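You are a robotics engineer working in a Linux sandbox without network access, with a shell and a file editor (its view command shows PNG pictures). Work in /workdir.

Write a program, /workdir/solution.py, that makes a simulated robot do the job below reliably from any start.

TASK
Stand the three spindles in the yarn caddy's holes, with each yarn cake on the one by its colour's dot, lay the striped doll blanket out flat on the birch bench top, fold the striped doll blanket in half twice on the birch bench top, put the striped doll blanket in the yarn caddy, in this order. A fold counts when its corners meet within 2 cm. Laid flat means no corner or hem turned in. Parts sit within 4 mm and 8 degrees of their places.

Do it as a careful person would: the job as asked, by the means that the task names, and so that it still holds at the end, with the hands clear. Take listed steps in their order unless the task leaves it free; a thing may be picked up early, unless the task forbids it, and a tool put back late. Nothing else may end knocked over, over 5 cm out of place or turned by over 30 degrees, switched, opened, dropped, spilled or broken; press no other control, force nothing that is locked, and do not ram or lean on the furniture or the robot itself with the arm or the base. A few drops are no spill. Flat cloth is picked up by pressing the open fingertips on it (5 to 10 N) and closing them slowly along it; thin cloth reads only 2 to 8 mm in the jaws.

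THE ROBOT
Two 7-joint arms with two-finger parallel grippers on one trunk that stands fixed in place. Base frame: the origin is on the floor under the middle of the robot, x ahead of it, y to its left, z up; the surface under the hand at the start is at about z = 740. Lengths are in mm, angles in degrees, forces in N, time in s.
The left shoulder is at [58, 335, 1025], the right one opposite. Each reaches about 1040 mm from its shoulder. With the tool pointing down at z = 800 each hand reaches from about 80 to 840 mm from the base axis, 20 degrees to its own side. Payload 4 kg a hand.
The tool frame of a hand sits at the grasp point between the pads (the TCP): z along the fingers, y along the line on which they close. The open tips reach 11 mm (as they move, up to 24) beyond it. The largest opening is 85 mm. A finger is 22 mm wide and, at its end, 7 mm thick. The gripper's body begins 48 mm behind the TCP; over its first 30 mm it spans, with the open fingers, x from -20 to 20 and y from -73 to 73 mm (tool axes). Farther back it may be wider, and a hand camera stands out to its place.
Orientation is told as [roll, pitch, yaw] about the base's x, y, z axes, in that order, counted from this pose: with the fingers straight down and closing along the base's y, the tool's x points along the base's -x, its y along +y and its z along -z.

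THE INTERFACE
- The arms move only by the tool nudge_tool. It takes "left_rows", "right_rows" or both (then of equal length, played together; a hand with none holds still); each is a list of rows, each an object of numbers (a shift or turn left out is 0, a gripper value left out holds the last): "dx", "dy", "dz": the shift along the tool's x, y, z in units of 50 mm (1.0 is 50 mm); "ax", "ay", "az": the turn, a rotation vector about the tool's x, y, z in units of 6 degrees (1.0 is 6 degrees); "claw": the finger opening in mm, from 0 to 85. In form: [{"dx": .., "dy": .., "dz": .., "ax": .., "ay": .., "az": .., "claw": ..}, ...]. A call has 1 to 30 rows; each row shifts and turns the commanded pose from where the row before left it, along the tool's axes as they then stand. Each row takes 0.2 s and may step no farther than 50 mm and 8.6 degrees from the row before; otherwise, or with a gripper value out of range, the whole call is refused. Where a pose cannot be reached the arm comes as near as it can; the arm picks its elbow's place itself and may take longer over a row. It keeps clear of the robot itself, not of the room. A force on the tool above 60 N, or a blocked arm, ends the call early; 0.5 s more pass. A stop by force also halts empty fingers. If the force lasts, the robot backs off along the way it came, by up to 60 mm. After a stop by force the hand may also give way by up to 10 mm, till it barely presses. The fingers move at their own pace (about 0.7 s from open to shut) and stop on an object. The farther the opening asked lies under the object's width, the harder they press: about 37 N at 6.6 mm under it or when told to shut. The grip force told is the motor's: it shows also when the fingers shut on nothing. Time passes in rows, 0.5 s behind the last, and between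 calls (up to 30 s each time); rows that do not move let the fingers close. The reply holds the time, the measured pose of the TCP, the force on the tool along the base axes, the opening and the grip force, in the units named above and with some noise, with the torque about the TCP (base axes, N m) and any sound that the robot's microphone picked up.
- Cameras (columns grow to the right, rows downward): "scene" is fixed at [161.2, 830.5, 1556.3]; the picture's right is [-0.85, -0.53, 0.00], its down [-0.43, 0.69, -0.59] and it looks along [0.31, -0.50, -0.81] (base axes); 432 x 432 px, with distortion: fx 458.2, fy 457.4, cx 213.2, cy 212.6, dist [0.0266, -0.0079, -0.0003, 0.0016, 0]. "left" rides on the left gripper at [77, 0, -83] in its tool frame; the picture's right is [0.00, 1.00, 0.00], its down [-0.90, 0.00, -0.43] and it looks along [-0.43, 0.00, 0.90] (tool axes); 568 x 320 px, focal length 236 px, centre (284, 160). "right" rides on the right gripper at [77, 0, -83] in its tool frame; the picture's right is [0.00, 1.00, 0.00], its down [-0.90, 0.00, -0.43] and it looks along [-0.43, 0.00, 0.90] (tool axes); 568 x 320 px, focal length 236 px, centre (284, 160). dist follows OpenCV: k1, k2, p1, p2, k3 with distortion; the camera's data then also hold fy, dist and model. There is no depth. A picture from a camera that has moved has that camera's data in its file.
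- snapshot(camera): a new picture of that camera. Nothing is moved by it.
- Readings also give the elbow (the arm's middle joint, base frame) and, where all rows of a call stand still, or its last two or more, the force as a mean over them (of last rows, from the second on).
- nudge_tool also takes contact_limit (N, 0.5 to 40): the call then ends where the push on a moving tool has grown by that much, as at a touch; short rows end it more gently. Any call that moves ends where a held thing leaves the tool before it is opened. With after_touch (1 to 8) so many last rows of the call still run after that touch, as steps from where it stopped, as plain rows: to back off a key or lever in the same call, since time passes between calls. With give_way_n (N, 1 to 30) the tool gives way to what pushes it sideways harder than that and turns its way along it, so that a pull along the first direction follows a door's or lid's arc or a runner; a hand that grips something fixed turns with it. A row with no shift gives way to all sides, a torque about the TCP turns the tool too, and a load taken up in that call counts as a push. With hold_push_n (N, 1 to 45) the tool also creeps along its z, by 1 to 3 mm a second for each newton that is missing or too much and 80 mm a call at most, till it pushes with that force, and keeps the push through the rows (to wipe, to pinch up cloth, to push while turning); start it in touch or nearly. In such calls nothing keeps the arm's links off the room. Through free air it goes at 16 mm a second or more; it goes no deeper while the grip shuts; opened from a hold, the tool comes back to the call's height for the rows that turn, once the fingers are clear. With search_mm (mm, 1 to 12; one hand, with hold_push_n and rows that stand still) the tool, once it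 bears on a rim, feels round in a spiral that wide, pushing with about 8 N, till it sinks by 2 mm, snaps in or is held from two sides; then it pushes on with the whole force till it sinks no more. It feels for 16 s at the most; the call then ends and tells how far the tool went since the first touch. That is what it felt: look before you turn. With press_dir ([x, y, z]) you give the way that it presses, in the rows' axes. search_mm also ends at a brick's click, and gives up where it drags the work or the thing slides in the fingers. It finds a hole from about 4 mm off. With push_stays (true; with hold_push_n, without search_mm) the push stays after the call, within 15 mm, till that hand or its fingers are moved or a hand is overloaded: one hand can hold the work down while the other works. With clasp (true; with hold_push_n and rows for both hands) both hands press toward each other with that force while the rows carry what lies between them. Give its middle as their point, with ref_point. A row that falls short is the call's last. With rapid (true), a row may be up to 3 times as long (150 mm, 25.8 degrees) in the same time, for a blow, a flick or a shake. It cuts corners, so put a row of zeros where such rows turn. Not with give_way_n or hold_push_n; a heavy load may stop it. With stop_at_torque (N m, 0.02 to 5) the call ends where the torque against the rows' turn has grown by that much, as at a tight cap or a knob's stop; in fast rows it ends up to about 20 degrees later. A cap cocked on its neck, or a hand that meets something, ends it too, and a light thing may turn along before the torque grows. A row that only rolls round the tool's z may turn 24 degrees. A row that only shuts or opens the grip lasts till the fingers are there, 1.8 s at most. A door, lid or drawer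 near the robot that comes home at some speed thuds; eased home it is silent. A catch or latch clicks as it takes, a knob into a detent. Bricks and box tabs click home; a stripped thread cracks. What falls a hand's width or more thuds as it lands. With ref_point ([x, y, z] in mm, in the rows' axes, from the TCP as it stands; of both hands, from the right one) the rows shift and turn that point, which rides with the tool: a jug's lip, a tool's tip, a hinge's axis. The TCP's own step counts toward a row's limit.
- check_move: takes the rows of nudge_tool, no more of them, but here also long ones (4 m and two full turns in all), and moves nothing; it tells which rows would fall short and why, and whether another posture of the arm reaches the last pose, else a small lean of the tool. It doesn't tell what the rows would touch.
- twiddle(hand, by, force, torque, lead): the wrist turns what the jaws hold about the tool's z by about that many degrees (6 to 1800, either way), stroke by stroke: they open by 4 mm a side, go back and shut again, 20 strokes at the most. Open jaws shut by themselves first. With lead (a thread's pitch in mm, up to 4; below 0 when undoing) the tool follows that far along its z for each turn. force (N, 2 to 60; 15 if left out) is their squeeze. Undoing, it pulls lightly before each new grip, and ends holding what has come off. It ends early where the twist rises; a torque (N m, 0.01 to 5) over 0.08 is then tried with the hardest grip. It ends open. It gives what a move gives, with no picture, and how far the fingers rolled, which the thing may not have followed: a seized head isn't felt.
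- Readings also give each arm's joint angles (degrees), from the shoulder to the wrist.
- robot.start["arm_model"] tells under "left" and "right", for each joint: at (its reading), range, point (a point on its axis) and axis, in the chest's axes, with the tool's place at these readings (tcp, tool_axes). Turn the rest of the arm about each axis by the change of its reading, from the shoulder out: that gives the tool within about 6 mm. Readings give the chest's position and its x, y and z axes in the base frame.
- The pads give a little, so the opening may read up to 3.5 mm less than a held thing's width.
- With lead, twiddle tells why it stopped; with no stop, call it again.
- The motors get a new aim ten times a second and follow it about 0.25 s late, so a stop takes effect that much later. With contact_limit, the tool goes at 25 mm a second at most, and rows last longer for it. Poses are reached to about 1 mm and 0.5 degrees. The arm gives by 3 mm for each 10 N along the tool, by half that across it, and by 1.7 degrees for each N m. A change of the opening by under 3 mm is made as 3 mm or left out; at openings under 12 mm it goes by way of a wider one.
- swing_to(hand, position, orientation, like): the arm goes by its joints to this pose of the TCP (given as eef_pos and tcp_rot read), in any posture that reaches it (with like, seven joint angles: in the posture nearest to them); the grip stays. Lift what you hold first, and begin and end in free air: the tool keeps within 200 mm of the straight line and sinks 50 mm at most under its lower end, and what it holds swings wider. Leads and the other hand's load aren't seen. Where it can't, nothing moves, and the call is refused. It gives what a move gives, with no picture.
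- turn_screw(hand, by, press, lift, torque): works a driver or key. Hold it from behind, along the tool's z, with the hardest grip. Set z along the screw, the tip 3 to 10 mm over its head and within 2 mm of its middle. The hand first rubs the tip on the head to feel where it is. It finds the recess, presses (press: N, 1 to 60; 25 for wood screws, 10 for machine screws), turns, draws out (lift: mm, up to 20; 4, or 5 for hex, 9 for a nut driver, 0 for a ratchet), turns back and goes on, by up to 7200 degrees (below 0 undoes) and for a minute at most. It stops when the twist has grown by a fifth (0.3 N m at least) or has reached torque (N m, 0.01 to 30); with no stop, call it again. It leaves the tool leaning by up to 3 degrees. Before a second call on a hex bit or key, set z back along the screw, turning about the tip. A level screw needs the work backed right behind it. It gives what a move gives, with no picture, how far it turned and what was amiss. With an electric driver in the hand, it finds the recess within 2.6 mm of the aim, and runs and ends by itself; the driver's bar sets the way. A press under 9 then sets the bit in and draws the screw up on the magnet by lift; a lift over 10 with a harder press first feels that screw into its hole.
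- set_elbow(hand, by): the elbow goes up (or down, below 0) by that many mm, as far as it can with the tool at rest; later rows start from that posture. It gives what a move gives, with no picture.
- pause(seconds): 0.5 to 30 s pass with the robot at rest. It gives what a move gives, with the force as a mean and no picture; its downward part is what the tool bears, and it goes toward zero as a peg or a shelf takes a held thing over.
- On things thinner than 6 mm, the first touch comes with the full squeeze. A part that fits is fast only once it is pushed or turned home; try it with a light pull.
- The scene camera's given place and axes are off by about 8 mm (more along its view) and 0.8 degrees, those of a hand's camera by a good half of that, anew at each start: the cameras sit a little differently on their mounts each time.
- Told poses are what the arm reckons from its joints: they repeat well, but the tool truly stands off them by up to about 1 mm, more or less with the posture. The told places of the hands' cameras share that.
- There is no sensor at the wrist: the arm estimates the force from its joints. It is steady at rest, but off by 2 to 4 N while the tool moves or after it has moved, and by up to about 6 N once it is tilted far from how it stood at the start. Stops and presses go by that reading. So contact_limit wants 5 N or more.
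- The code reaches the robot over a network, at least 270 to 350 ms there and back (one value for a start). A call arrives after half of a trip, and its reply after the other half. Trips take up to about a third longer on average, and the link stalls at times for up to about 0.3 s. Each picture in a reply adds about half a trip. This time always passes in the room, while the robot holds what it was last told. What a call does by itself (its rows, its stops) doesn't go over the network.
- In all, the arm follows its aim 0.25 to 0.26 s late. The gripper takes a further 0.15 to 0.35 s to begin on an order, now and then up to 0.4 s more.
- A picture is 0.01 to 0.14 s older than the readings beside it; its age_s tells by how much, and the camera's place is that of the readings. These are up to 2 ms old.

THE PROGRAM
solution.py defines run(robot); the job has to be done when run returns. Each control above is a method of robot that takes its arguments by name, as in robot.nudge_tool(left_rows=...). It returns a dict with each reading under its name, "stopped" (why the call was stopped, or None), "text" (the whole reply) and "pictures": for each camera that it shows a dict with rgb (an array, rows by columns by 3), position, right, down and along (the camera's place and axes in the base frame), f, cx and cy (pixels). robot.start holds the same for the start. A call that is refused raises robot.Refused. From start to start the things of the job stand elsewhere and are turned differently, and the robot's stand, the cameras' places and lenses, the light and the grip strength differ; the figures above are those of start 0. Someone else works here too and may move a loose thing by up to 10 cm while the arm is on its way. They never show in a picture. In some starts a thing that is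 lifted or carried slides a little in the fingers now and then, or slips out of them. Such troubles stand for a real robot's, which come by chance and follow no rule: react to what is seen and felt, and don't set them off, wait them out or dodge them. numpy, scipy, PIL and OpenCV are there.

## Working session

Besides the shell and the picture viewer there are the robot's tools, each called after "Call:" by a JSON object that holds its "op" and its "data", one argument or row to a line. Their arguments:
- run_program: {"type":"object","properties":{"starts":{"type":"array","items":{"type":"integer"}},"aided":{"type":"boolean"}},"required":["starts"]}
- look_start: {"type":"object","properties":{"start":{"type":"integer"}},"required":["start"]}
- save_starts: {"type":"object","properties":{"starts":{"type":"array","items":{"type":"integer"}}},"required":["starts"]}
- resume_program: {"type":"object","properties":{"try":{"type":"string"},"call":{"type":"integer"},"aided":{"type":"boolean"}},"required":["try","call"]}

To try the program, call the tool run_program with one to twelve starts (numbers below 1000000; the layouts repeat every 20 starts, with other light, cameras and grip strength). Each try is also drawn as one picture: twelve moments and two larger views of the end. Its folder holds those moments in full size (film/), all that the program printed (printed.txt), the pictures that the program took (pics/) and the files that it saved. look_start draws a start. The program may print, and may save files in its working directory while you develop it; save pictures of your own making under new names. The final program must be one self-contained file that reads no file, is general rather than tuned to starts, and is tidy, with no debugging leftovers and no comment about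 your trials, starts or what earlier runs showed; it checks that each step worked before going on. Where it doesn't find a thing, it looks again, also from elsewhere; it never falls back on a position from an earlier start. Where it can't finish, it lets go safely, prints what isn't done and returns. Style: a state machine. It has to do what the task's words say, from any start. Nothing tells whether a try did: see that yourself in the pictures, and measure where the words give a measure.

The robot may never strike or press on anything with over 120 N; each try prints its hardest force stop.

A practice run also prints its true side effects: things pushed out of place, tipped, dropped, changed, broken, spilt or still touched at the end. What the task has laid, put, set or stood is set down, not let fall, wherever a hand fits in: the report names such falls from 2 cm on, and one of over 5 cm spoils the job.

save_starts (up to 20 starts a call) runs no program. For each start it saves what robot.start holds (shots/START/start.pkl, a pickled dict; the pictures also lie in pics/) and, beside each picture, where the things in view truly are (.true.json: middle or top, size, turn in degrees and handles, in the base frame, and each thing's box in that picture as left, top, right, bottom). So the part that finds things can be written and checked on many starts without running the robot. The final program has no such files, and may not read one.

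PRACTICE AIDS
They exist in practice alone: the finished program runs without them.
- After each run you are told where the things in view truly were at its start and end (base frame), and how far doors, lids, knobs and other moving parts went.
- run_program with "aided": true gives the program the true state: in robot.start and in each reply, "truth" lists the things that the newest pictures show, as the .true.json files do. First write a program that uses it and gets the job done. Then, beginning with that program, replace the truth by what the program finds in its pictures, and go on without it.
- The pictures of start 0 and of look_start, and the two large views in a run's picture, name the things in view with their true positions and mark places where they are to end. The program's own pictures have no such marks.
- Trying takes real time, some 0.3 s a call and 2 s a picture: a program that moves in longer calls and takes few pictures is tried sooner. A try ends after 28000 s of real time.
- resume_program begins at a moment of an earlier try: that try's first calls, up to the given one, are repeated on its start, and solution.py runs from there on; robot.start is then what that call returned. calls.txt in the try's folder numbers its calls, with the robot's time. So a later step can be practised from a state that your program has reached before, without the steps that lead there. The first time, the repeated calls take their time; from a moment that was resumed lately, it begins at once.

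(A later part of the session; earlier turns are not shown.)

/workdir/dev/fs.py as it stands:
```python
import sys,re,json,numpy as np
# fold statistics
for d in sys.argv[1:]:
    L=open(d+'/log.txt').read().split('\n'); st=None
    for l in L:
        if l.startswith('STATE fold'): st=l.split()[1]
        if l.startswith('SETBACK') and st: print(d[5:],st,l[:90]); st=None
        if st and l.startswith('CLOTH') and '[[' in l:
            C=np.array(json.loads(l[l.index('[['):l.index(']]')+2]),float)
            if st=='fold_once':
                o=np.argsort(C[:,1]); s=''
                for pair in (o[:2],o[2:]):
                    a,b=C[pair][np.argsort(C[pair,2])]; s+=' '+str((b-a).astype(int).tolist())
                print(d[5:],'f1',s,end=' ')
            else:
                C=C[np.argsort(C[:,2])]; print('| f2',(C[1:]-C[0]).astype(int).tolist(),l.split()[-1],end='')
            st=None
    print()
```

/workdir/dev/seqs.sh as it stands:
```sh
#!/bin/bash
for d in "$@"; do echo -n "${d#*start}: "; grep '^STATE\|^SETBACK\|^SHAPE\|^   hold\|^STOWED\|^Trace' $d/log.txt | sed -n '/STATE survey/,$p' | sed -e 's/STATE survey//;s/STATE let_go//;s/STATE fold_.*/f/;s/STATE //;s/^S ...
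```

Call:
{"op": "run_program", "data": {
  "starts": [121,122,123,124,125,126,129,131,132,137],
  "aided": true
}}

```text
start 121: the program ran to its end; ended at 752 s after 296 calls; force stops 0; side effects: none; picture: runs/036_start121/film.png
truly, at the start (base frame, mm): caddy spindle middle [575.0, 413.0, 752.0], turned 64.0 degrees; yarn cake middle [518.0, 508.0, 766.0], turned -116.0 degrees; caddy spindle middle [602.0, 467.0, 752.0], turned 64.0 degrees; yarn cake middle [554.0, 580.0, 766.0], turned -116.0 degrees; caddy spindle middle [629.0, 520.0, 752.0], turned 64.0 degrees; yarn cake middle [483.0, 437.0, 766.0], turned -116.0 degrees; striped doll blanket middle [397.0, 121.0, 765.0], its own corners [[412.0, 102.0, 743.0], [412.0, 210.0, 743.0], [352.0, 186.0, 758.0], [327.0, -6.0, 743.0]], 26% lying open; birch bench top top [585.0, 405.0, 740.0], turned -90.0 degrees; yarn caddy top [562.0, 487.0, 746.0], turned 64.0 degrees; yarn caddy middle [523.0, 506.0, 756.0], turned 64.0 degrees; orange jumper middle [613.0, -187.0, 769.0], its own corners (two of the hem, then the upper outer ends) [[719.0, -194.0, 744.0], [515.0, -257.0, 743.0], [559.0, -198.0, 743.0], [610.0, -136.0, 743.0]], the middle of its top edge [644.0, -241.0, 741.0], 17% lying open
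truly, at the end (base frame, mm): caddy spindle middle [575.0, 413.0, 752.0], turned 64.0 degrees; yarn cake middle [518.0, 508.0, 766.0], turned -116.0 degrees; caddy spindle middle [602.0, 467.0, 752.0], turned 64.0 degrees; yarn cake middle [554.0, 580.0, 766.0], turned -116.0 degrees; caddy spindle middle [629.0, 520.0, 752.0], turned 64.0 degrees; yarn cake middle [483.0, 437.0, 766.0], turned -116.0 degrees; striped doll blanket middle [429.0, 5.0, 752.0], its own corners [[369.0, -84.0, 758.0], [362.0, -83.0, 746.0], [359.0, -77.0, 743.0], [390.0, -60.0, 768.0]], 27% lying open; birch bench top top [585.0, 405.0, 740.0], turned -90.0 degrees; yarn caddy top [562.0, 487.0, 746.0], turned 64.0 degrees; orange jumper middle [613.0, -187.0, 769.0], its own corners (two of the hem, then the upper outer ends) [[719.0, -194.0, 744.0], [515.0, -257.0, 743.0], [559.0, -198.0, 743.0], [610.0, -136.0, 743.0]], the middle of its top edge [644.0, -241.0, 741.0], 17% lying open

start 122: the program ran to its end; ended at 507 s after 199 calls; force stops 0; side effects: none; picture: runs/036_start122/film.png
truly, at the start (base frame, mm): caddy spindle middle [598.0, 674.0, 752.0], turned 156.0 degrees; yarn cake middle [505.0, 614.0, 766.0], turned -24.0 degrees; caddy spindle middle [543.0, 699.0, 752.0], turned 156.0 degrees; yarn cake middle [432.0, 647.0, 766.0], turned -24.0 degrees; caddy spindle middle [489.0, 724.0, 752.0], turned 156.0 degrees; yarn cake middle [578.0, 581.0, 766.0], turned -24.0 degrees; striped doll blanket middle [447.0, 171.0, 765.0], its own corners [[462.0, 152.0, 743.0], [462.0, 260.0, 743.0], [402.0, 236.0, 758.0], [377.0, 44.0, 743.0]], 26% lying open; birch bench top top [635.0, 455.0, 740.0], turned -90.0 degrees; yarn caddy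 top [525.0, 658.0, 746.0], turned 156.0 degrees; yarn caddy middle [507.0, 618.0, 756.0], turned 156.0 degrees; orange jumper middle [663.0, -137.0, 769.0], its own corners (two of the hem, then the upper outer ends) [[769.0, -144.0, 744.0], [565.0, -207.0, 743.0], [609.0, -148.0, 743.0], [660.0, -86.0, 743.0]], the middle of its top edge [694.0, -191.0, 741.0], 17% lying open
truly, at the end (base frame, mm): caddy spindle middle [598.0, 674.0, 752.0], turned 156.0 degrees; yarn cake middle [505.0, 614.0, 766.0], turned -24.0 degrees; caddy spindle middle [543.0, 699.0, 752.0], turned 156.0 degrees; yarn cake middle [432.0, 647.0, 766.0], turned -24.0 degrees; caddy spindle middle [489.0, 724.0, 752.0], turned 156.0 degrees; yarn cake middle [578.0, 581.0, 766.0], turned -24.0 degrees; striped doll blanket middle [437.0, 154.0, 746.0], its own corners [[346.0, 21.0, 750.0], [367.0, 297.0, 753.0], [374.0, 303.0, 743.0], [343.0, 27.0, 744.0]], 52% lying open; birch bench top top [635.0, 455.0, 740.0], turned -90.0 degrees; yarn caddy top [525.0, 658.0, 746.0], turned 156.0 degrees; yarn caddy middle [507.0, 618.0, 756.0], turned 156.0 degrees

start 123: the program ran to its end; ended at 1262 s after 482 calls; force stops 0; side effects: none; picture: runs/036_start123/film.png
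truly, at the start (base frame, mm): caddy spindle middle [554.0, 401.0, 752.0], turned 108.0 degrees; yarn cake middle [446.0, 429.0, 766.0], turned -72.0 degrees; caddy spindle middle [535.0, 458.0, 752.0], turned 108.0 degrees; yarn cake middle [421.0, 505.0, 766.0], turned -72.0 degrees; caddy spindle middle [516.0, 515.0, 752.0], turned 108.0 degrees; yarn cake middle [471.0, 353.0, 766.0], turned -72.0 degrees; striped doll blanket middle [397.0, 21.0, 765.0], its own corners [[412.0, 2.0, 743.0], [412.0, 110.0, 743.0], [352.0, 86.0, 758.0], [327.0, -106.0, 743.0]], 26% lying open; birch bench top top [585.0, 305.0, 740.0], turned -90.0 degrees; yarn caddy top [493.0, 444.0, 746.0], turned 108.0 degrees; yarn caddy middle [451.0, 430.0, 756.0], turned 108.0 degrees
truly, at the end (base frame, mm): caddy spindle middle [554.0, 401.0, 752.0], turned 108.0 degrees; yarn cake middle [446.0, 429.0, 766.0], turned -72.0 degrees; caddy spindle middle [535.0, 458.0, 752.0], turned 108.0 degrees; yarn cake middle [421.0, 505.0, 766.0], turned -72.0 degrees; caddy spindle middle [516.0, 515.0, 752.0], turned 108.0 degrees; yarn cake middle [471.0, 353.0, 766.0], turned -72.0 degrees; striped doll blanket middle [408.0, -17.0, 756.0], its own corners [[389.0, -163.0, 743.0], [395.0, -37.0, 743.0], [438.0, 189.0, 767.0], [419.0, -66.0, 771.0]], 33% lying open; birch bench top top [585.0, 305.0, 740.0], turned -90.0 degrees; yarn caddy top [493.0, 444.0, 746.0], turned 108.0 degrees; yarn caddy middle [451.0, 430.0, 756.0], turned 108.0 degrees

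start 124: the program ran to its end; ended at 522 s after 203 calls; force stops 0; side effects: none; picture: runs/036_start124/film.png
truly, at the start (base frame, mm): caddy spindle middle [650.0, 542.0, 752.0], turned 125.0 degrees; yarn cake middle [539.0, 538.0, 766.0], turned -55.0 degrees; caddy spindle middle [616.0, 591.0, 752.0], turned 125.0 degrees; yarn cake middle [493.0, 604.0, 766.0], turned -55.0 degrees; caddy spindle middle [582.0, 641.0, 752.0], turned 125.0 degrees; yarn cake middle [584.0, 472.0, 766.0], turned -55.0 degrees; striped doll blanket middle [497.0, 121.0, 765.0], its own corners [[512.0, 102.0, 743.0], [512.0, 210.0, 743.0], [452.0, 186.0, 758.0], [427.0, -6.0, 743.0]], 26% lying open; birch bench top top [685.0, 405.0, 740.0], turned -90.0 degrees; yarn caddy top [579.0, 566.0, 746.0], turned 125.0 degrees; yarn caddy middle [543.0, 541.0, 756.0], turned 125.0 degrees
truly, at the end (base frame, mm): caddy spindle middle [650.0, 542.0, 752.0], turned 125.0 degrees; yarn cake middle [539.0, 538.0, 766.0], turned -55.0 degrees; caddy spindle middle [616.0, 591.0, 752.0], turned 125.0 degrees; yarn cake middle [493.0, 604.0, 766.0], turned -55.0 degrees; caddy spindle middle [582.0, 641.0, 752.0], turned 125.0 degrees; yarn cake middle [584.0, 472.0, 766.0], turned -55.0 degrees; striped doll blanket middle [423.0, -1.0, 751.0], its own corners [[355.0, -62.0, 767.0], [342.0, -63.0, 743.0], [347.0, -74.0, 748.0], [343.0, -73.0, 756.0]], 27% lying open; birch bench top top [685.0, 405.0, 740.0], turned -90.0 degrees; yarn caddy top [579.0, 566.0, 746.0], turned 125.0 degrees

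start 125: the program ran to its end; ended at 1280 s after 491 calls; force stops 0; side effects: none; picture: runs/036_start125/film.png
truly, at the start (base frame, mm): caddy spindle middle [504.0, 314.0, 752.0], turned 67.0 degrees; yarn cake middle [441.0, 406.0, 766.0], turned -113.0 degrees; caddy spindle middle [527.0, 369.0, 752.0], turned 67.0 degrees; yarn cake middle [473.0, 480.0, 766.0], turned -113.0 degrees; caddy spindle middle [551.0, 424.0, 752.0], turned 67.0 degrees; yarn cake middle [410.0, 332.0, 766.0], turned -113.0 degrees; striped doll blanket middle [397.0, 20.0, 765.0], its own corners [[412.0, 1.0, 743.0], [412.0, 110.0, 743.0], [352.0, 86.0, 758.0], [327.0, -106.0, 743.0]], 26% lying open; birch bench top top [585.0, 305.0, 740.0], turned -90.0 degrees; yarn caddy top [486.0, 387.0, 746.0], turned 67.0 degrees; yarn caddy middle [446.0, 404.0, 756.0], turned 67.0 degrees
truly, at the end (base frame, mm): caddy spindle middle [504.0, 314.0, 752.0], turned 67.0 degrees; yarn cake middle [441.0, 406.0, 766.0], turned -113.0 degrees; caddy spindle middle [527.0, 369.0, 752.0], turned 67.0 degrees; yarn cake middle [473.0, 480.0, 766.0], turned -113.0 degrees; caddy spindle middle [551.0, 424.0, 752.0], turned 67.0 degrees; yarn cake middle [410.0, 332.0, 766.0], turned -113.0 degrees; striped doll blanket middle [441.0, 60.0, 756.0], its own corners [[423.0, 38.0, 770.0], [430.0, -45.0, 742.0], [483.0, -75.0, 745.0], [447.0, 50.0, 777.0]], 29% lying open; birch bench top top [585.0, 305.0, 740.0], turned -90.0 degrees; yarn caddy top [486.0, 387.0, 746.0], turned 67.0 degrees; orange jumper middle [613.0, -287.0, 769.0], its own corners (two of the hem, then the upper outer ends) [[719.0, -294.0, 744.0], [515.0, -358.0, 743.0], [559.0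, -298.0, 743.0], [610.0, -236.0, 743.0]], the middle of its top edge [644.0, -342.0, 741.0], 17% lying open

start 126: the program ran to its end; ended at 459 s after 171 calls; force stops 0; side effects: none; picture: runs/036_start126/film.png
truly, at the start (base frame, mm): caddy spindle middle [526.0, 688.0, 752.0], turned 163.0 degrees; yarn cake middle [441.0, 616.0, 766.0], turned -17.0 degrees; caddy spindle middle [469.0, 706.0, 752.0], turned 163.0 degrees; yarn cake middle [365.0, 640.0, 766.0], turned -17.0 degrees; caddy spindle middle [412.0, 723.0, 752.0], turned 163.0 degrees; yarn cake middle [518.0, 593.0, 766.0], turned -17.0 degrees; striped doll blanket middle [447.0, 171.0, 765.0], its own corners [[462.0, 152.0, 743.0], [462.0, 260.0, 743.0], [402.0, 236.0, 758.0], [377.0, 44.0, 743.0]], 26% lying open; birch bench top top [635.0, 455.0, 740.0], turned -90.0 degrees; yarn caddy top [456.0, 663.0, 746.0], turned 163.0 degrees; yarn caddy middle [443.0, 621.0, 756.0], turned 163.0 degrees
truly, at the end (base frame, mm): caddy spindle middle [526.0, 688.0, 752.0], turned 163.0 degrees; yarn cake middle [441.0, 616.0, 766.0], turned -17.0 degrees; caddy spindle middle [469.0, 706.0, 752.0], turned 163.0 degrees; yarn cake middle [365.0, 640.0, 766.0], turned -17.0 degrees; caddy spindle middle [412.0, 723.0, 752.0], turned 163.0 degrees; yarn cake middle [518.0, 593.0, 766.0], turned -17.0 degrees; striped doll blanket middle [438.0, 134.0, 746.0], its own corners [[350.0, 7.0, 743.0], [369.0, 281.0, 746.0], [368.0, 274.0, 751.0], [348.0, -2.0, 754.0]], 52% lying open; birch bench top top [635.0, 455.0, 740.0], turned -90.0 degrees; yarn caddy top [456.0, 663.0, 746.0], turned 163.0 degrees; yarn caddy middle [443.0, 621.0, 756.0], turned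 163.0 degrees

start 129: the program ran to its end; ended at 488 s after 187 calls; force stops 0; side effects: none; picture: runs/036_start129/film.png
truly, at the start (base frame, mm): caddy spindle middle [398.0, 497.0, 752.0], turned -175.0 degrees; yarn cake middle [346.0, 399.0, 766.0], turned 5.0 degrees; caddy spindle middle [339.0, 492.0, 752.0], turned -175.0 degrees; yarn cake middle [267.0, 393.0, 766.0], turned 5.0 degrees; caddy spindle middle [279.0, 487.0, 752.0], turned -175.0 degrees; yarn cake middle [426.0, 406.0, 766.0], turned 5.0 degrees; striped doll blanket middle [397.0, -29.0, 765.0], its own corners [[412.0, -48.0, 743.0], [412.0, 60.0, 743.0], [352.0, 36.0, 758.0], [327.0, -156.0, 743.0]], 26% lying open; birch bench top top [585.0, 255.0, 740.0], turned -90.0 degrees; yarn caddy top [342.0, 448.0, 746.0], turned -175.0 degrees; yarn caddy middle [346.0, 404.0, 756.0], turned -175.0 degrees
truly, at the end (base frame, mm): caddy spindle middle [398.0, 497.0, 752.0], turned -175.0 degrees; yarn cake middle [346.0, 399.0, 766.0], turned 5.0 degrees; caddy spindle middle [339.0, 492.0, 752.0], turned -175.0 degrees; yarn cake middle [267.0, 393.0, 766.0], turned 5.0 degrees; caddy spindle middle [279.0, 487.0, 752.0], turned -175.0 degrees; yarn cake middle [426.0, 406.0, 766.0], turned 5.0 degrees; striped doll blanket middle [438.0, -69.0, 751.0], its own corners [[364.0, -150.0, 754.0], [370.0, -152.0, 747.0], [366.0, -141.0, 743.0], [374.0, -136.0, 767.0]], 28% lying open; birch bench top top [585.0, 255.0, 740.0], turned -90.0 degrees; yarn caddy top [342.0, 448.0, 746.0], turned -175.0 degrees; orange jumper middle [613.0, -337.0, 769.0], its own corners (two of the hem, then the upper outer ends) [[719.0, -344.0, 744.0], [515.0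, -407.0, 743.0], [559.0, -348.0, 743.0], [610.0, -286.0, 743.0]], the middle of its top edge [644.0, -391.0, 741.0], 17% lying open

start 131: the program ran to its end; ended at 510 s after 187 calls; force stops 0; side effects: none; picture: runs/036_start131/film.png
truly, at the start (base frame, mm): caddy spindle middle [301.0, 485.0, 752.0], turned -90.0 degrees; yarn cake middle [395.0, 425.0, 766.0], turned 90.0 degrees; caddy spindle middle [301.0, 425.0, 752.0], turned -90.0 degrees; yarn cake middle [395.0, 345.0, 766.0], turned 90.0 degrees; caddy spindle middle [301.0, 365.0, 752.0], turned -90.0 degrees; yarn cake middle [395.0, 505.0, 766.0], turned 90.0 degrees; striped doll blanket middle [397.0, 20.0, 765.0], its own corners [[412.0, 1.0, 743.0], [412.0, 110.0, 743.0], [352.0, 86.0, 758.0], [327.0, -106.0, 743.0]], 26% lying open; birch bench top top [585.0, 305.0, 740.0], turned -90.0 degrees; yarn caddy top [346.0, 425.0, 746.0], turned -90.0 degrees; yarn caddy middle [390.0, 425.0, 756.0], turned -90.0 degrees
truly, at the end (base frame, mm): caddy spindle middle [302.0, 486.0, 752.0], turned -90.0 degrees; yarn cake middle [395.0, 426.0, 766.0], turned 90.0 degrees; caddy spindle middle [302.0, 426.0, 752.0], turned -90.0 degrees; yarn cake middle [395.0, 346.0, 766.0], turned 90.0 degrees; caddy spindle middle [302.0, 366.0, 752.0], turned -90.0 degrees; yarn cake middle [395.0, 506.0, 766.0], turned 90.0 degrees; striped doll blanket middle [428.0, 12.0, 751.0], its own corners [[353.0, -52.0, 743.0], [354.0, -50.0, 762.0], [348.0, -63.0, 755.0], [350.0, -62.0, 749.0]], 27% lying open; birch bench top top [585.0, 305.0, 740.0], turned -90.0 degrees; yarn caddy top [346.0, 426.0, 746.0], turned -90.0 degrees; orange jumper middle [613.0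, -287.0, 769.0], its own corners (two of the hem, then the upper outer ends) [[719.0, -294.0, 744.0], [515.0, -358.0, 743.0], [559.0, -298.0, 743.0], [610.0, -236.0, 743.0]], the middle of its top edge [644.0, -342.0, 741.0], 17% lying open

start 132: the program ran to its end; ended at 501 s after 182 calls; force stops 0; side effects: none; picture: runs/036_start132/film.png
truly, at the start (base frame, mm): caddy spindle middle [380.0, 419.0, 752.0], turned 31.0 degrees; yarn cake middle [382.0, 530.0, 766.0], turned -149.0 degrees; caddy spindle middle [431.0, 451.0, 752.0], turned 31.0 degrees; yarn cake middle [451.0, 572.0, 766.0], turned -149.0 degrees; caddy spindle middle [482.0, 482.0, 752.0], turned 31.0 degrees; yarn cake middle [314.0, 489.0, 766.0], turned -149.0 degrees; striped doll blanket middle [397.0, 171.0, 765.0], its own corners [[412.0, 152.0, 743.0], [412.0, 260.0, 743.0], [352.0, 236.0, 758.0], [327.0, 44.0, 743.0]], 26% lying open; birch bench top top [585.0, 455.0, 740.0], turned -90.0 degrees; yarn caddy top [408.0, 489.0, 746.0], turned 31.0 degrees; yarn caddy middle [385.0, 526.0, 756.0], turned 31.0 degrees; orange jumper middle [613.0, -137.0, 769.0], its own corners (two of the hem, then the upper outer ends) [[719.0, -144.0, 744.0], [515.0, -207.0, 743.0], [559.0, -148.0, 743.0], [610.0, -86.0, 743.0]], the middle of its top edge [644.0, -191.0, 741.0], 17% lying open
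truly, at the end (base frame, mm): caddy spindle middle [380.0, 419.0, 752.0], turned 31.0 degrees; yarn cake middle [382.0, 530.0, 766.0], turned -149.0 degrees; caddy spindle middle [431.0, 451.0, 752.0], turned 31.0 degrees; yarn cake middle [451.0, 572.0, 766.0], turned -149.0 degrees; caddy spindle middle [482.0, 482.0, 752.0], turned 31.0 degrees; yarn cake middle [314.0, 489.0, 766.0], turned -149.0 degrees; striped doll blanket middle [427.0, 118.0, 746.0], its own corners [[358.0, -31.0, 752.0], [332.0, 244.0, 754.0], [344.0, 256.0, 743.0], [354.0, -22.0, 743.0]], 53% lying open; birch bench top top [585.0, 455.0, 740.0], turned -90.0 degrees; yarn caddy top [408.0, 489.0, 746.0], turned 31.0 degrees; yarn caddy middle [385.0, 526.0, 756.0], turned 31.0 degrees

start 137: the program ran to its end; ended at 539 s after 202 calls; force stops 0; side effects: none; picture: runs/036_start137/film.png
truly, at the start (base frame, mm): caddy spindle middle [385.0, 475.0, 752.0], turned -21.0 degrees; yarn cake middle [474.0, 542.0, 766.0], turned 159.0 degrees; caddy spindle middle [441.0, 454.0, 752.0], turned -21.0 degrees; yarn cake middle [548.0, 514.0, 766.0], turned 159.0 degrees; caddy spindle middle [497.0, 433.0, 752.0], turned -21.0 degrees; yarn cake middle [399.0, 570.0, 766.0], turned 159.0 degrees; striped doll blanket middle [397.0, 171.0, 765.0], its own corners [[412.0, 152.0, 743.0], [412.0, 260.0, 743.0], [352.0, 236.0, 758.0], [327.0, 44.0, 743.0]], 26% lying open; birch bench top top [585.0, 455.0, 740.0], turned -90.0 degrees; yarn caddy top [456.0, 496.0, 746.0], turned -21.0 degrees; yarn caddy middle [472.0, 537.0, 756.0], turned -21.0 degrees; orange jumper middle [613.0, -137.0, 769.0], its own corners (two of the hem, then the upper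 outer ends) [[719.0, -144.0, 744.0], [515.0, -207.0, 743.0], [559.0, -148.0, 743.0], [610.0, -86.0, 743.0]], the middle of its top edge [644.0, -191.0, 741.0], 17% lying open
truly, at the end (base frame, mm): caddy spindle middle [385.0, 475.0, 752.0], turned -21.0 degrees; yarn cake middle [474.0, 542.0, 766.0], turned 159.0 degrees; caddy spindle middle [441.0, 454.0, 752.0], turned -21.0 degrees; yarn cake middle [548.0, 514.0, 766.0], turned 159.0 degrees; caddy spindle middle [497.0, 433.0, 752.0], turned -21.0 degrees; yarn cake middle [399.0, 570.0, 766.0], turned 159.0 degrees; striped doll blanket middle [419.0, 126.0, 746.0], its own corners [[340.0, -10.0, 743.0], [341.0, 269.0, 743.0], [331.0, 259.0, 752.0], [342.0, -18.0, 754.0]], 52% lying open; birch bench top top [585.0, 455.0, 740.0], turned -90.0 degrees; yarn caddy top [456.0, 496.0, 746.0], turned -21.0 degrees; low basket middle [618.0, -345.0, 770.0], turned -87.0 degrees; yarn caddy middle [472.0, 537.0, 756.0], turned -21.0 degrees
```

```bash
cd /workdir; dev/seqs.sh runs/036*; python3 dev/fs.py runs/036* | sed 's/036_start/\n/g' | grep .
```

```text
121:  h157 h195 S1 f S2 f S3 h0 h0 h0 h140 !(the fingers have missed the cloth) h138 !(the fingers have missed the cloth) h0 h191 S1 f S2 f S3 
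122:  h157 !(the blanket has been moved) h157 h191 S1 f S2 f !(the arm finds no way: it found no way there; nothing moved) S2 f !(the arm finds no way: it found no way there; nothing moved) S2 f !(the arm finds no way: it found no way there; nothing moved) S2 f !(the arm finds no way: it found no way there; nothing moved) S2 f !(the arm finds no way: it found no way there; nothing moved) S2 f !(the arm finds no way: it found no way there; nothing moved) S2 f !(the arm finds no way: it found no way there; nothing moved) S2 f !(the arm finds no way: it found no way there; nothing moved) S2 f !(the arm finds no way: it found no way there; nothing moved) S2 f !(the arm finds no way: it found no way there; nothing moved) S2 f !(the arm finds no way: it found no way there; nothing moved) S2 f !(the arm finds no way: it found no way there; nothing moved) S2 f !(the arm finds no way: it found no way there; nothing moved) S2 f !(the arm finds no way: it found no way there; nothing moved) S2 f !(the arm finds no way: it found no way there; nothing moved) S2 f !(the arm finds no way: it found no way there; nothing moved) S2 f !(the arm finds no way: it found no way there; nothing moved) 
123:  h157 !(the blanket has been moved) h156 !(the blanket has been moved) h156 !(the blanket has been moved) h157 !(the blanket has been moved) h0 h0 h0 h0 h208 h193 h192 h192 S1 f S2 f S3 h0 h0 h0 h145 h139 h186 S1 f S2 f h0 h139 h140 h140 h0 h0 !(the blanket has been moved) 
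124:  h158 S1 f S2 f S3 h0 h0 h0 h140 !slip h193 S1 f S2 f S3 
125:  h157 !(the blanket has been moved) h158 !(the blanket has been moved) h156 h189 S1 f S2 f S3 h0 h0 h0 h186 S1 f S2 f h0 h0 h0 h0 h0 h150 h139 h140 h0 h0 !slip h0 h0 h0 !(the blanket has been moved) h0 !(the blanket has been moved) h0 
126:  h159 S1 f S2 f !(the arm finds no way: it found no way there; nothing moved) S2 f !(the arm finds no way: it found no way there; nothing moved) S2 f !(the arm finds no way: it found no way there; nothing moved) S2 f !(the arm finds no way: it found no way there; nothing moved) S2 f !(the arm finds no way: it found no way there; nothing moved) S2 f !(the arm finds no way: it found no way there; nothing moved) S2 f !(the arm finds no way: it found no way there; nothing moved) S2 f !(the arm finds no way: it found no way there; nothing moved) S2 f !(the arm finds no way: it found no way there; nothing moved) S2 f !(the arm finds no way: it found no way there; nothing moved) S2 f !(the arm finds no way: it found no way there; nothing moved) S2 f !(the arm finds no way: it found no way there; nothing moved) S2 f !(the arm finds no way: it found no way there; nothing moved) S2 f !(the arm finds no way: it found no way there; nothing moved) S2 f !(the arm finds no way: it found no way there; nothing moved) S2 f !(the arm finds no way: it found no way there; nothing moved) S2 f !(the arm finds no way: it found no way there; nothing moved) S2 f !(the arm finds no way: it found no way there; nothing moved) S2 f !(the arm finds no way: it found no way there; nothing moved) 
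129:  h157 h183 S1 f S2 f S3 h0 h0 h195 h183 S1 f S2 f S3 
131:  h157 S1 f S2 f S3 h0 h0 h0 h0 h139 h192 S1 f S2 f S3 
132:  h156 h194 S1 f S2 f !(the arm finds no way: it found no way there; nothing moved) S2 f !(the arm finds no way: it found no way there; nothing moved) S2 f !(the arm finds no way: it found no way there; nothing moved) S2 f !(the arm finds no way: it found no way there; nothing moved) S2 f !(the arm finds no way: it found no way there; nothing moved) S2 f !(the arm finds no way: it found no way there; nothing moved) S2 f !(the arm finds no way: it found no way there; nothing moved) S2 f !(the arm finds no way: it found no way there; nothing moved) S2 f !(the arm finds no way: it found no way there; nothing moved) S2 f !(the arm finds no way: it found no way there; nothing moved) S2 f !(the arm finds no way: it found no way there; nothing moved) S2 f !(the arm finds no way: it found no way there; nothing moved) S2 f !(the arm finds no way: it found no way there; nothing moved) S2 f !(the arm finds no way: it found no way there; nothing moved) S2 f !(the arm finds no way: it found no way there; nothing moved) S2 f !(the arm finds no way: it found no way there; nothing moved) S2 f !(the arm finds no way: it found no way there; nothing moved) S2 f !(the arm finds no way: it found no way there; nothing moved) 
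137:  h158 !(the blanket has been moved) h160 h187 S1 f S2 f !(the arm finds no way: it found no way there; nothing moved) S2 f !(the arm finds no way: it found no way there; nothing moved) S2 f !(the arm finds no way: it found no way there; nothing moved) S2 f !(the arm finds no way: it found no way there; nothing moved) S2 f !(the arm finds no way: it found no way there; nothing moved) S2 f !(the arm finds no way: it found no way there; nothing moved) S2 f !(the arm finds no way: it found no way there; nothing moved) S2 f !(the arm finds no way: it found no way there; nothing moved) S2 f !(the arm finds no way: it found no way there; nothing moved) S2 f !(the arm finds no way: it found no way there; nothing moved) S2 f !(the arm finds no way: it found no way there; nothing moved) S2 f !(the arm finds no way: it found no way there; nothing moved) S2 f !(the arm finds no way: it found no way there; nothing moved) S2 f !(the arm finds no way: it found no way there; nothing moved) S2 f !(the arm finds no way: it found no way there; nothing moved) S2 f !(the arm finds no way: it found no way there; nothing moved) S2 f !(the arm finds no way: it found no way there; nothing moved) 
121 f1  [3, -8, 5] [-9, -10, 11] | f2 [[3, -8, 5], [0, -7, 11], [8, 6, 19]] 21.5/15.3
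121 f1  [3, -7, 3] [-16, -14, 3] | f2 [[3, -6, 3], [10, -7, 15], [31, 17, 25]] 43.3/36.2
122 f1  [3, -6, 6] [-7, -6, 10] 
122 fold_twice SETBACK the arm finds no way: it found no way there; nothing moved
122 fold_twice SETBACK the arm finds no way: it found no way there; nothing moved
122 fold_twice SETBACK the arm finds no way: it found no way there; nothing moved
122 fold_twice SETBACK the arm finds no way: it found no way there; nothing moved
122 fold_twice SETBACK the arm finds no way: it found no way there; nothing moved
122 fold_twice SETBACK the arm finds no way: it found no way there; nothing moved
122 fold_twice SETBACK the arm finds no way: it found no way there; nothing moved
122 fold_twice SETBACK the arm finds no way: it found no way there; nothing moved
122 fold_twice SETBACK the arm finds no way: it found no way there; nothing moved
122 fold_twice SETBACK the arm finds no way: it found no way there; nothing moved
122 fold_twice SETBACK the arm finds no way: it found no way there; nothing moved
122 fold_twice SETBACK the arm finds no way: it found no way there; nothing moved
122 fold_twice SETBACK the arm finds no way: it found no way there; nothing moved
122 fold_twice SETBACK the arm finds no way: it found no way there; nothing moved
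122 fold_twice SETBACK the arm finds no way: it found no way there; nothing moved
122 fold_twice SETBACK the arm finds no way: it found no way there; nothing moved
122 fold_twice SETBACK the arm finds no way: it found no way there; nothing moved
123 f1  [-3, -6, 4] [-8, -10, 3] | f2 [[-3, -6, 5], [-2, -6, 18], [7, 14, 25]] 30.0/22.4
123 f1  [1, -7, 5] [-8, -12, 7] | f2 [[0, -6, 5], [97, 142, 16], [0, -6, 16]] 177.3/177.0
124 f1  [-2, -9, 11] [-10, -13, 13] | f2 [[-2, -9, 6], [-5, -10, 11], [4, 2, 18]] 18.5/15.0
124 f1  [6, -11, 4] [-11, -13, 1] | f2 [[5, -11, 5], [1, -10, 13], [13, 1, 24]] 27.3/16.3
125 f1  [1, -10, 10] [-15, -15, 7] | f2 [[0, -11, 5], [1, -18, 10], [15, -10, 15]] 23.5/18.0
125 f1  [3, -13, 6] [-17, -18, 6] | f2 [[2, -13, 5], [-3, -13, 15], [117, 149, 26]] 201.9/201.6
126 f1  [-2, -9, 11] [-1, -7, 5] 
126 fold_twice SETBACK the arm finds no way: it found no way there; nothing moved
126 fold_twice SETBACK the arm finds no way: it found no way there; nothing moved
126 fold_twice SETBACK the arm finds no way: it found no way there; nothing moved
126 fold_twice SETBACK the arm finds no way: it found no way there; nothing moved
126 fold_twice SETBACK the arm finds no way: it found no way there; nothing moved
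126 fold_twice SETBACK the arm finds no way: it found no way there; nothing moved
126 fold_twice SETBACK the arm finds no way: it found no way there; nothing moved
126 fold_twice SETBACK the arm finds no way: it found no way there; nothing moved
126 fold_twice SETBACK the arm finds no way: it found no way there; nothing moved
126 fold_twice SETBACK the arm finds no way: it found no way there; nothing moved
126 fold_twice SETBACK the arm finds no way: it found no way there; nothing moved
126 fold_twice SETBACK the arm finds no way: it found no way there; nothing moved
126 fold_twice SETBACK the arm finds no way: it found no way there; nothing moved
126 fold_twice SETBACK the arm finds no way: it found no way there; nothing moved
126 fold_twice SETBACK the arm finds no way: it found no way there; nothing moved
126 fold_twice SETBACK the arm finds no way: it found no way there; nothing moved
126 fold_twice SETBACK the arm finds no way: it found no way there; nothing moved
126 fold_twice SETBACK the arm finds no way: it found no way there; nothing moved
126 fold_twice SETBACK the arm finds no way: it found no way there; nothing moved
129 f1  [1, -9, 10] [-16, -12, 6] | f2 [[-1, -10, 6], [-5, -9, 10], [15, 3, 20]] 25.4/23.3
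129 f1  [3, -12, 4] [-10, -15, 4] | f2 [[4, -11, 4], [-2, -9, 11], [8, 5, 24]] 25.9/17.2
131 f1  [2, -3, 11] [-13, -9, 9] | f2 [[1, -4, 6], [-5, -7, 11], [6, 6, 19]] 20.8/17.0
131 f1  [-1, -9, 11] [-9, -8, 9] | f2 [[-3, -10, 6], [-5, -11, 12], [1, 2, 19]] 19.1/14.3
132 f1  [4, -9, 9] [-12, -12, 11] 
132 fold_twice SETBACK the arm finds no way: it found no way there; nothing moved
132 fold_twice SETBACK the arm finds no way: it found no way there; nothing moved
132 fold_twice SETBACK the arm finds no way: it found no way there; nothing moved
132 fold_twice SETBACK the arm finds no way: it found no way there; nothing moved
132 fold_twice SETBACK the arm finds no way: it found no way there; nothing moved
132 fold_twice SETBACK the arm finds no way: it found no way there; nothing moved
132 fold_twice SETBACK the arm finds no way: it found no way there; nothing moved
132 fold_twice SETBACK the arm finds no way: it found no way there; nothing moved
132 fold_twice SETBACK the arm finds no way: it found no way there; nothing moved
132 fold_twice SETBACK the arm finds no way: it found no way there; nothing moved
132 fold_twice SETBACK the arm finds no way: it found no way there; nothing moved
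132 fold_twice SETBACK the arm finds no way: it found no way there; nothing moved
132 fold_twice SETBACK the arm finds no way: it found no way there; nothing moved
132 fold_twice SETBACK the arm finds no way: it found no way there; nothing moved
132 fold_twice SETBACK the arm finds no way: it found no way there; nothing moved
132 fold_twice SETBACK the arm finds no way: it found no way there; nothing moved
132 fold_twice SETBACK the arm finds no way: it found no way there; nothing moved
132 fold_twice SETBACK the arm finds no way: it found no way there; nothing moved
137 f1  [2, -8, 11] [-10, -10, 9] 
137 fold_twice SETBACK the arm finds no way: it found no way there; nothing moved
137 fold_twice SETBACK the arm finds no way: it found no way there; nothing moved
137 fold_twice SETBACK the arm finds no way: it found no way there; nothing moved
137 fold_twice SETBACK the arm finds no way: it found no way there; nothing moved
137 fold_twice SETBACK the arm finds no way: it found no way there; nothing moved
137 fold_twice SETBACK the arm finds no way: it found no way there; nothing moved
137 fold_twice SETBACK the arm finds no way: it found no way there; nothing moved
137 fold_twice SETBACK the arm finds no way: it found no way there; nothing moved
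137 fold_twice SETBACK the arm finds no way: it found no way there; nothing moved
137 fold_twice SETBACK the arm finds no way: it found no way there; nothing moved
137 fold_twice SETBACK the arm finds no way: it found no way there; nothing moved
137 fold_twice SETBACK the arm finds no way: it found no way there; nothing moved
137 fold_twice SETBACK the arm finds no way: it found no way there; nothing moved
137 fold_twice SETBACK the arm finds no way: it found no way there; nothing moved
137 fold_twice SETBACK the arm finds no way: it found no way there; nothing moved
137 fold_twice SETBACK the arm finds no way: it found no way there; nothing moved
137 fold_twice SETBACK the arm finds no way: it found no way there; nothing moved
```

```bash
cd /workdir; for s in 122 123 125 137; do grep -B30 'SETBACK the blanket has been moved' runs/036_start$s/log.txt | grep 'CLOTH\|moved?\|snap\|hold' | tail -n 12 | grep -v 'snap left' | sed 's/ open.*//' | cut -c1-120 | tail -n 7; echo; done; grep -h 'moved?' runs/036*/log.txt | awk '{printf "%d/%d/%d ", $2/100,$3/100,$4/100}' | cut -c1-1500
```

```text
CLOTH  [[462, 152, 743], [462, 260, 743], [402, 236, 758], [377, 44, 743]]
   hold [('left', array([381.3, 203.4]), 57), ('right', array([367.8,  53.9]), -56)] 157
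   #17 snap right
   moved? 10217 15443 3788

   hold [('left', array([328.6,  53. ]), 56), ('right', array([316.9, -96.4]), -56)] 157
   #45 snap right
   moved? 10088 16052 4145
CLOTH  [[389, -163, 743], [395, -37, 743], [438, 189, 767], [419, -66, 771]]
   hold [('right', array([440. , 191.5]), 167)] 0
   #482 snap right
   moved? 11937 11716 4292

   hold [('right', array([415. , 175.5]), 8)] 0
   #456 snap right
   moved? 14672 18218 5815
CLOTH  [[411, -36, 752], [415, 183, 743], [487, -65, 743], [345, -158, 743]]
   hold [('right', array([411.5, 176.5]), 13)] 0
   #462 snap right
   moved? 15207 18782 6013

CLOTH  [[412, 152, 743], [412, 260, 743], [352, 236, 758], [327, 44, 743]]
   hold [('left', array([330. , 205.1]), 57), ('right', array([318. ,  54.8]), -55)] 158
   #18 snap right
   moved? 10762 15430 4057

99/133/31 299/313/0 147/152/0 199/217/0 111/121/0 177/180/3 118/137/10 147/143/16 165/168/11 134/130/1 188/202/0 141/147/0 208/221/0 102/154/37 100/148/32 294/343/0 151/156/0 100/166/46 102/159/40 102/164/44 100/160/41 129/150/41 133/145/24 141/181/44 187/229/45 183/199/8 192/224/20 278/311/0 301/334/4 139/146/1 181/194/0 118/150/28 122/142/1 130/186/34 166/214/18 177/199/10 289/322/4 140/145/1 181/198/0 125/167/12 152/213/22 163/198/9 171/206/8 208/214/22 119/117/42 104/141/30 154/149/0 195/195/0 104/134/0 165/172/28 214/211/8 162/176/0 241/252/0 155/154/0 187/191/0 99/146/36 98/140/34 99/138/31 266/286/10 141/159/0 194/210/0 116/135/0 136/153/3 145/182/4 123/138/22 142/159/0 198/207/0 115/143/18 155/173/2 163/215/20 177/200/9 153/178/38 122/150/9 160/191/16 163/191/12 124/139/1 131/152/9 90/129/16 163/225/32 146/182/58 152/187/60 115/144/2 112/126/24 155/159/0 97/141/30 289/306/6 148/163/0 202/208/0 120/145/9 130/148/1 159/177/44 253/273/0 138/153/0 201/202/0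 99/124/30 150/166/0 195/211/0 110/123/7 171/183/0 154/157/1 171/175/1 168/181/7 321/312/0 151/159/0 182/211/0 107/138/30 305/319/0 151/158/0 107/154/40 107/150/35 279/288/9 151/162/0 
```

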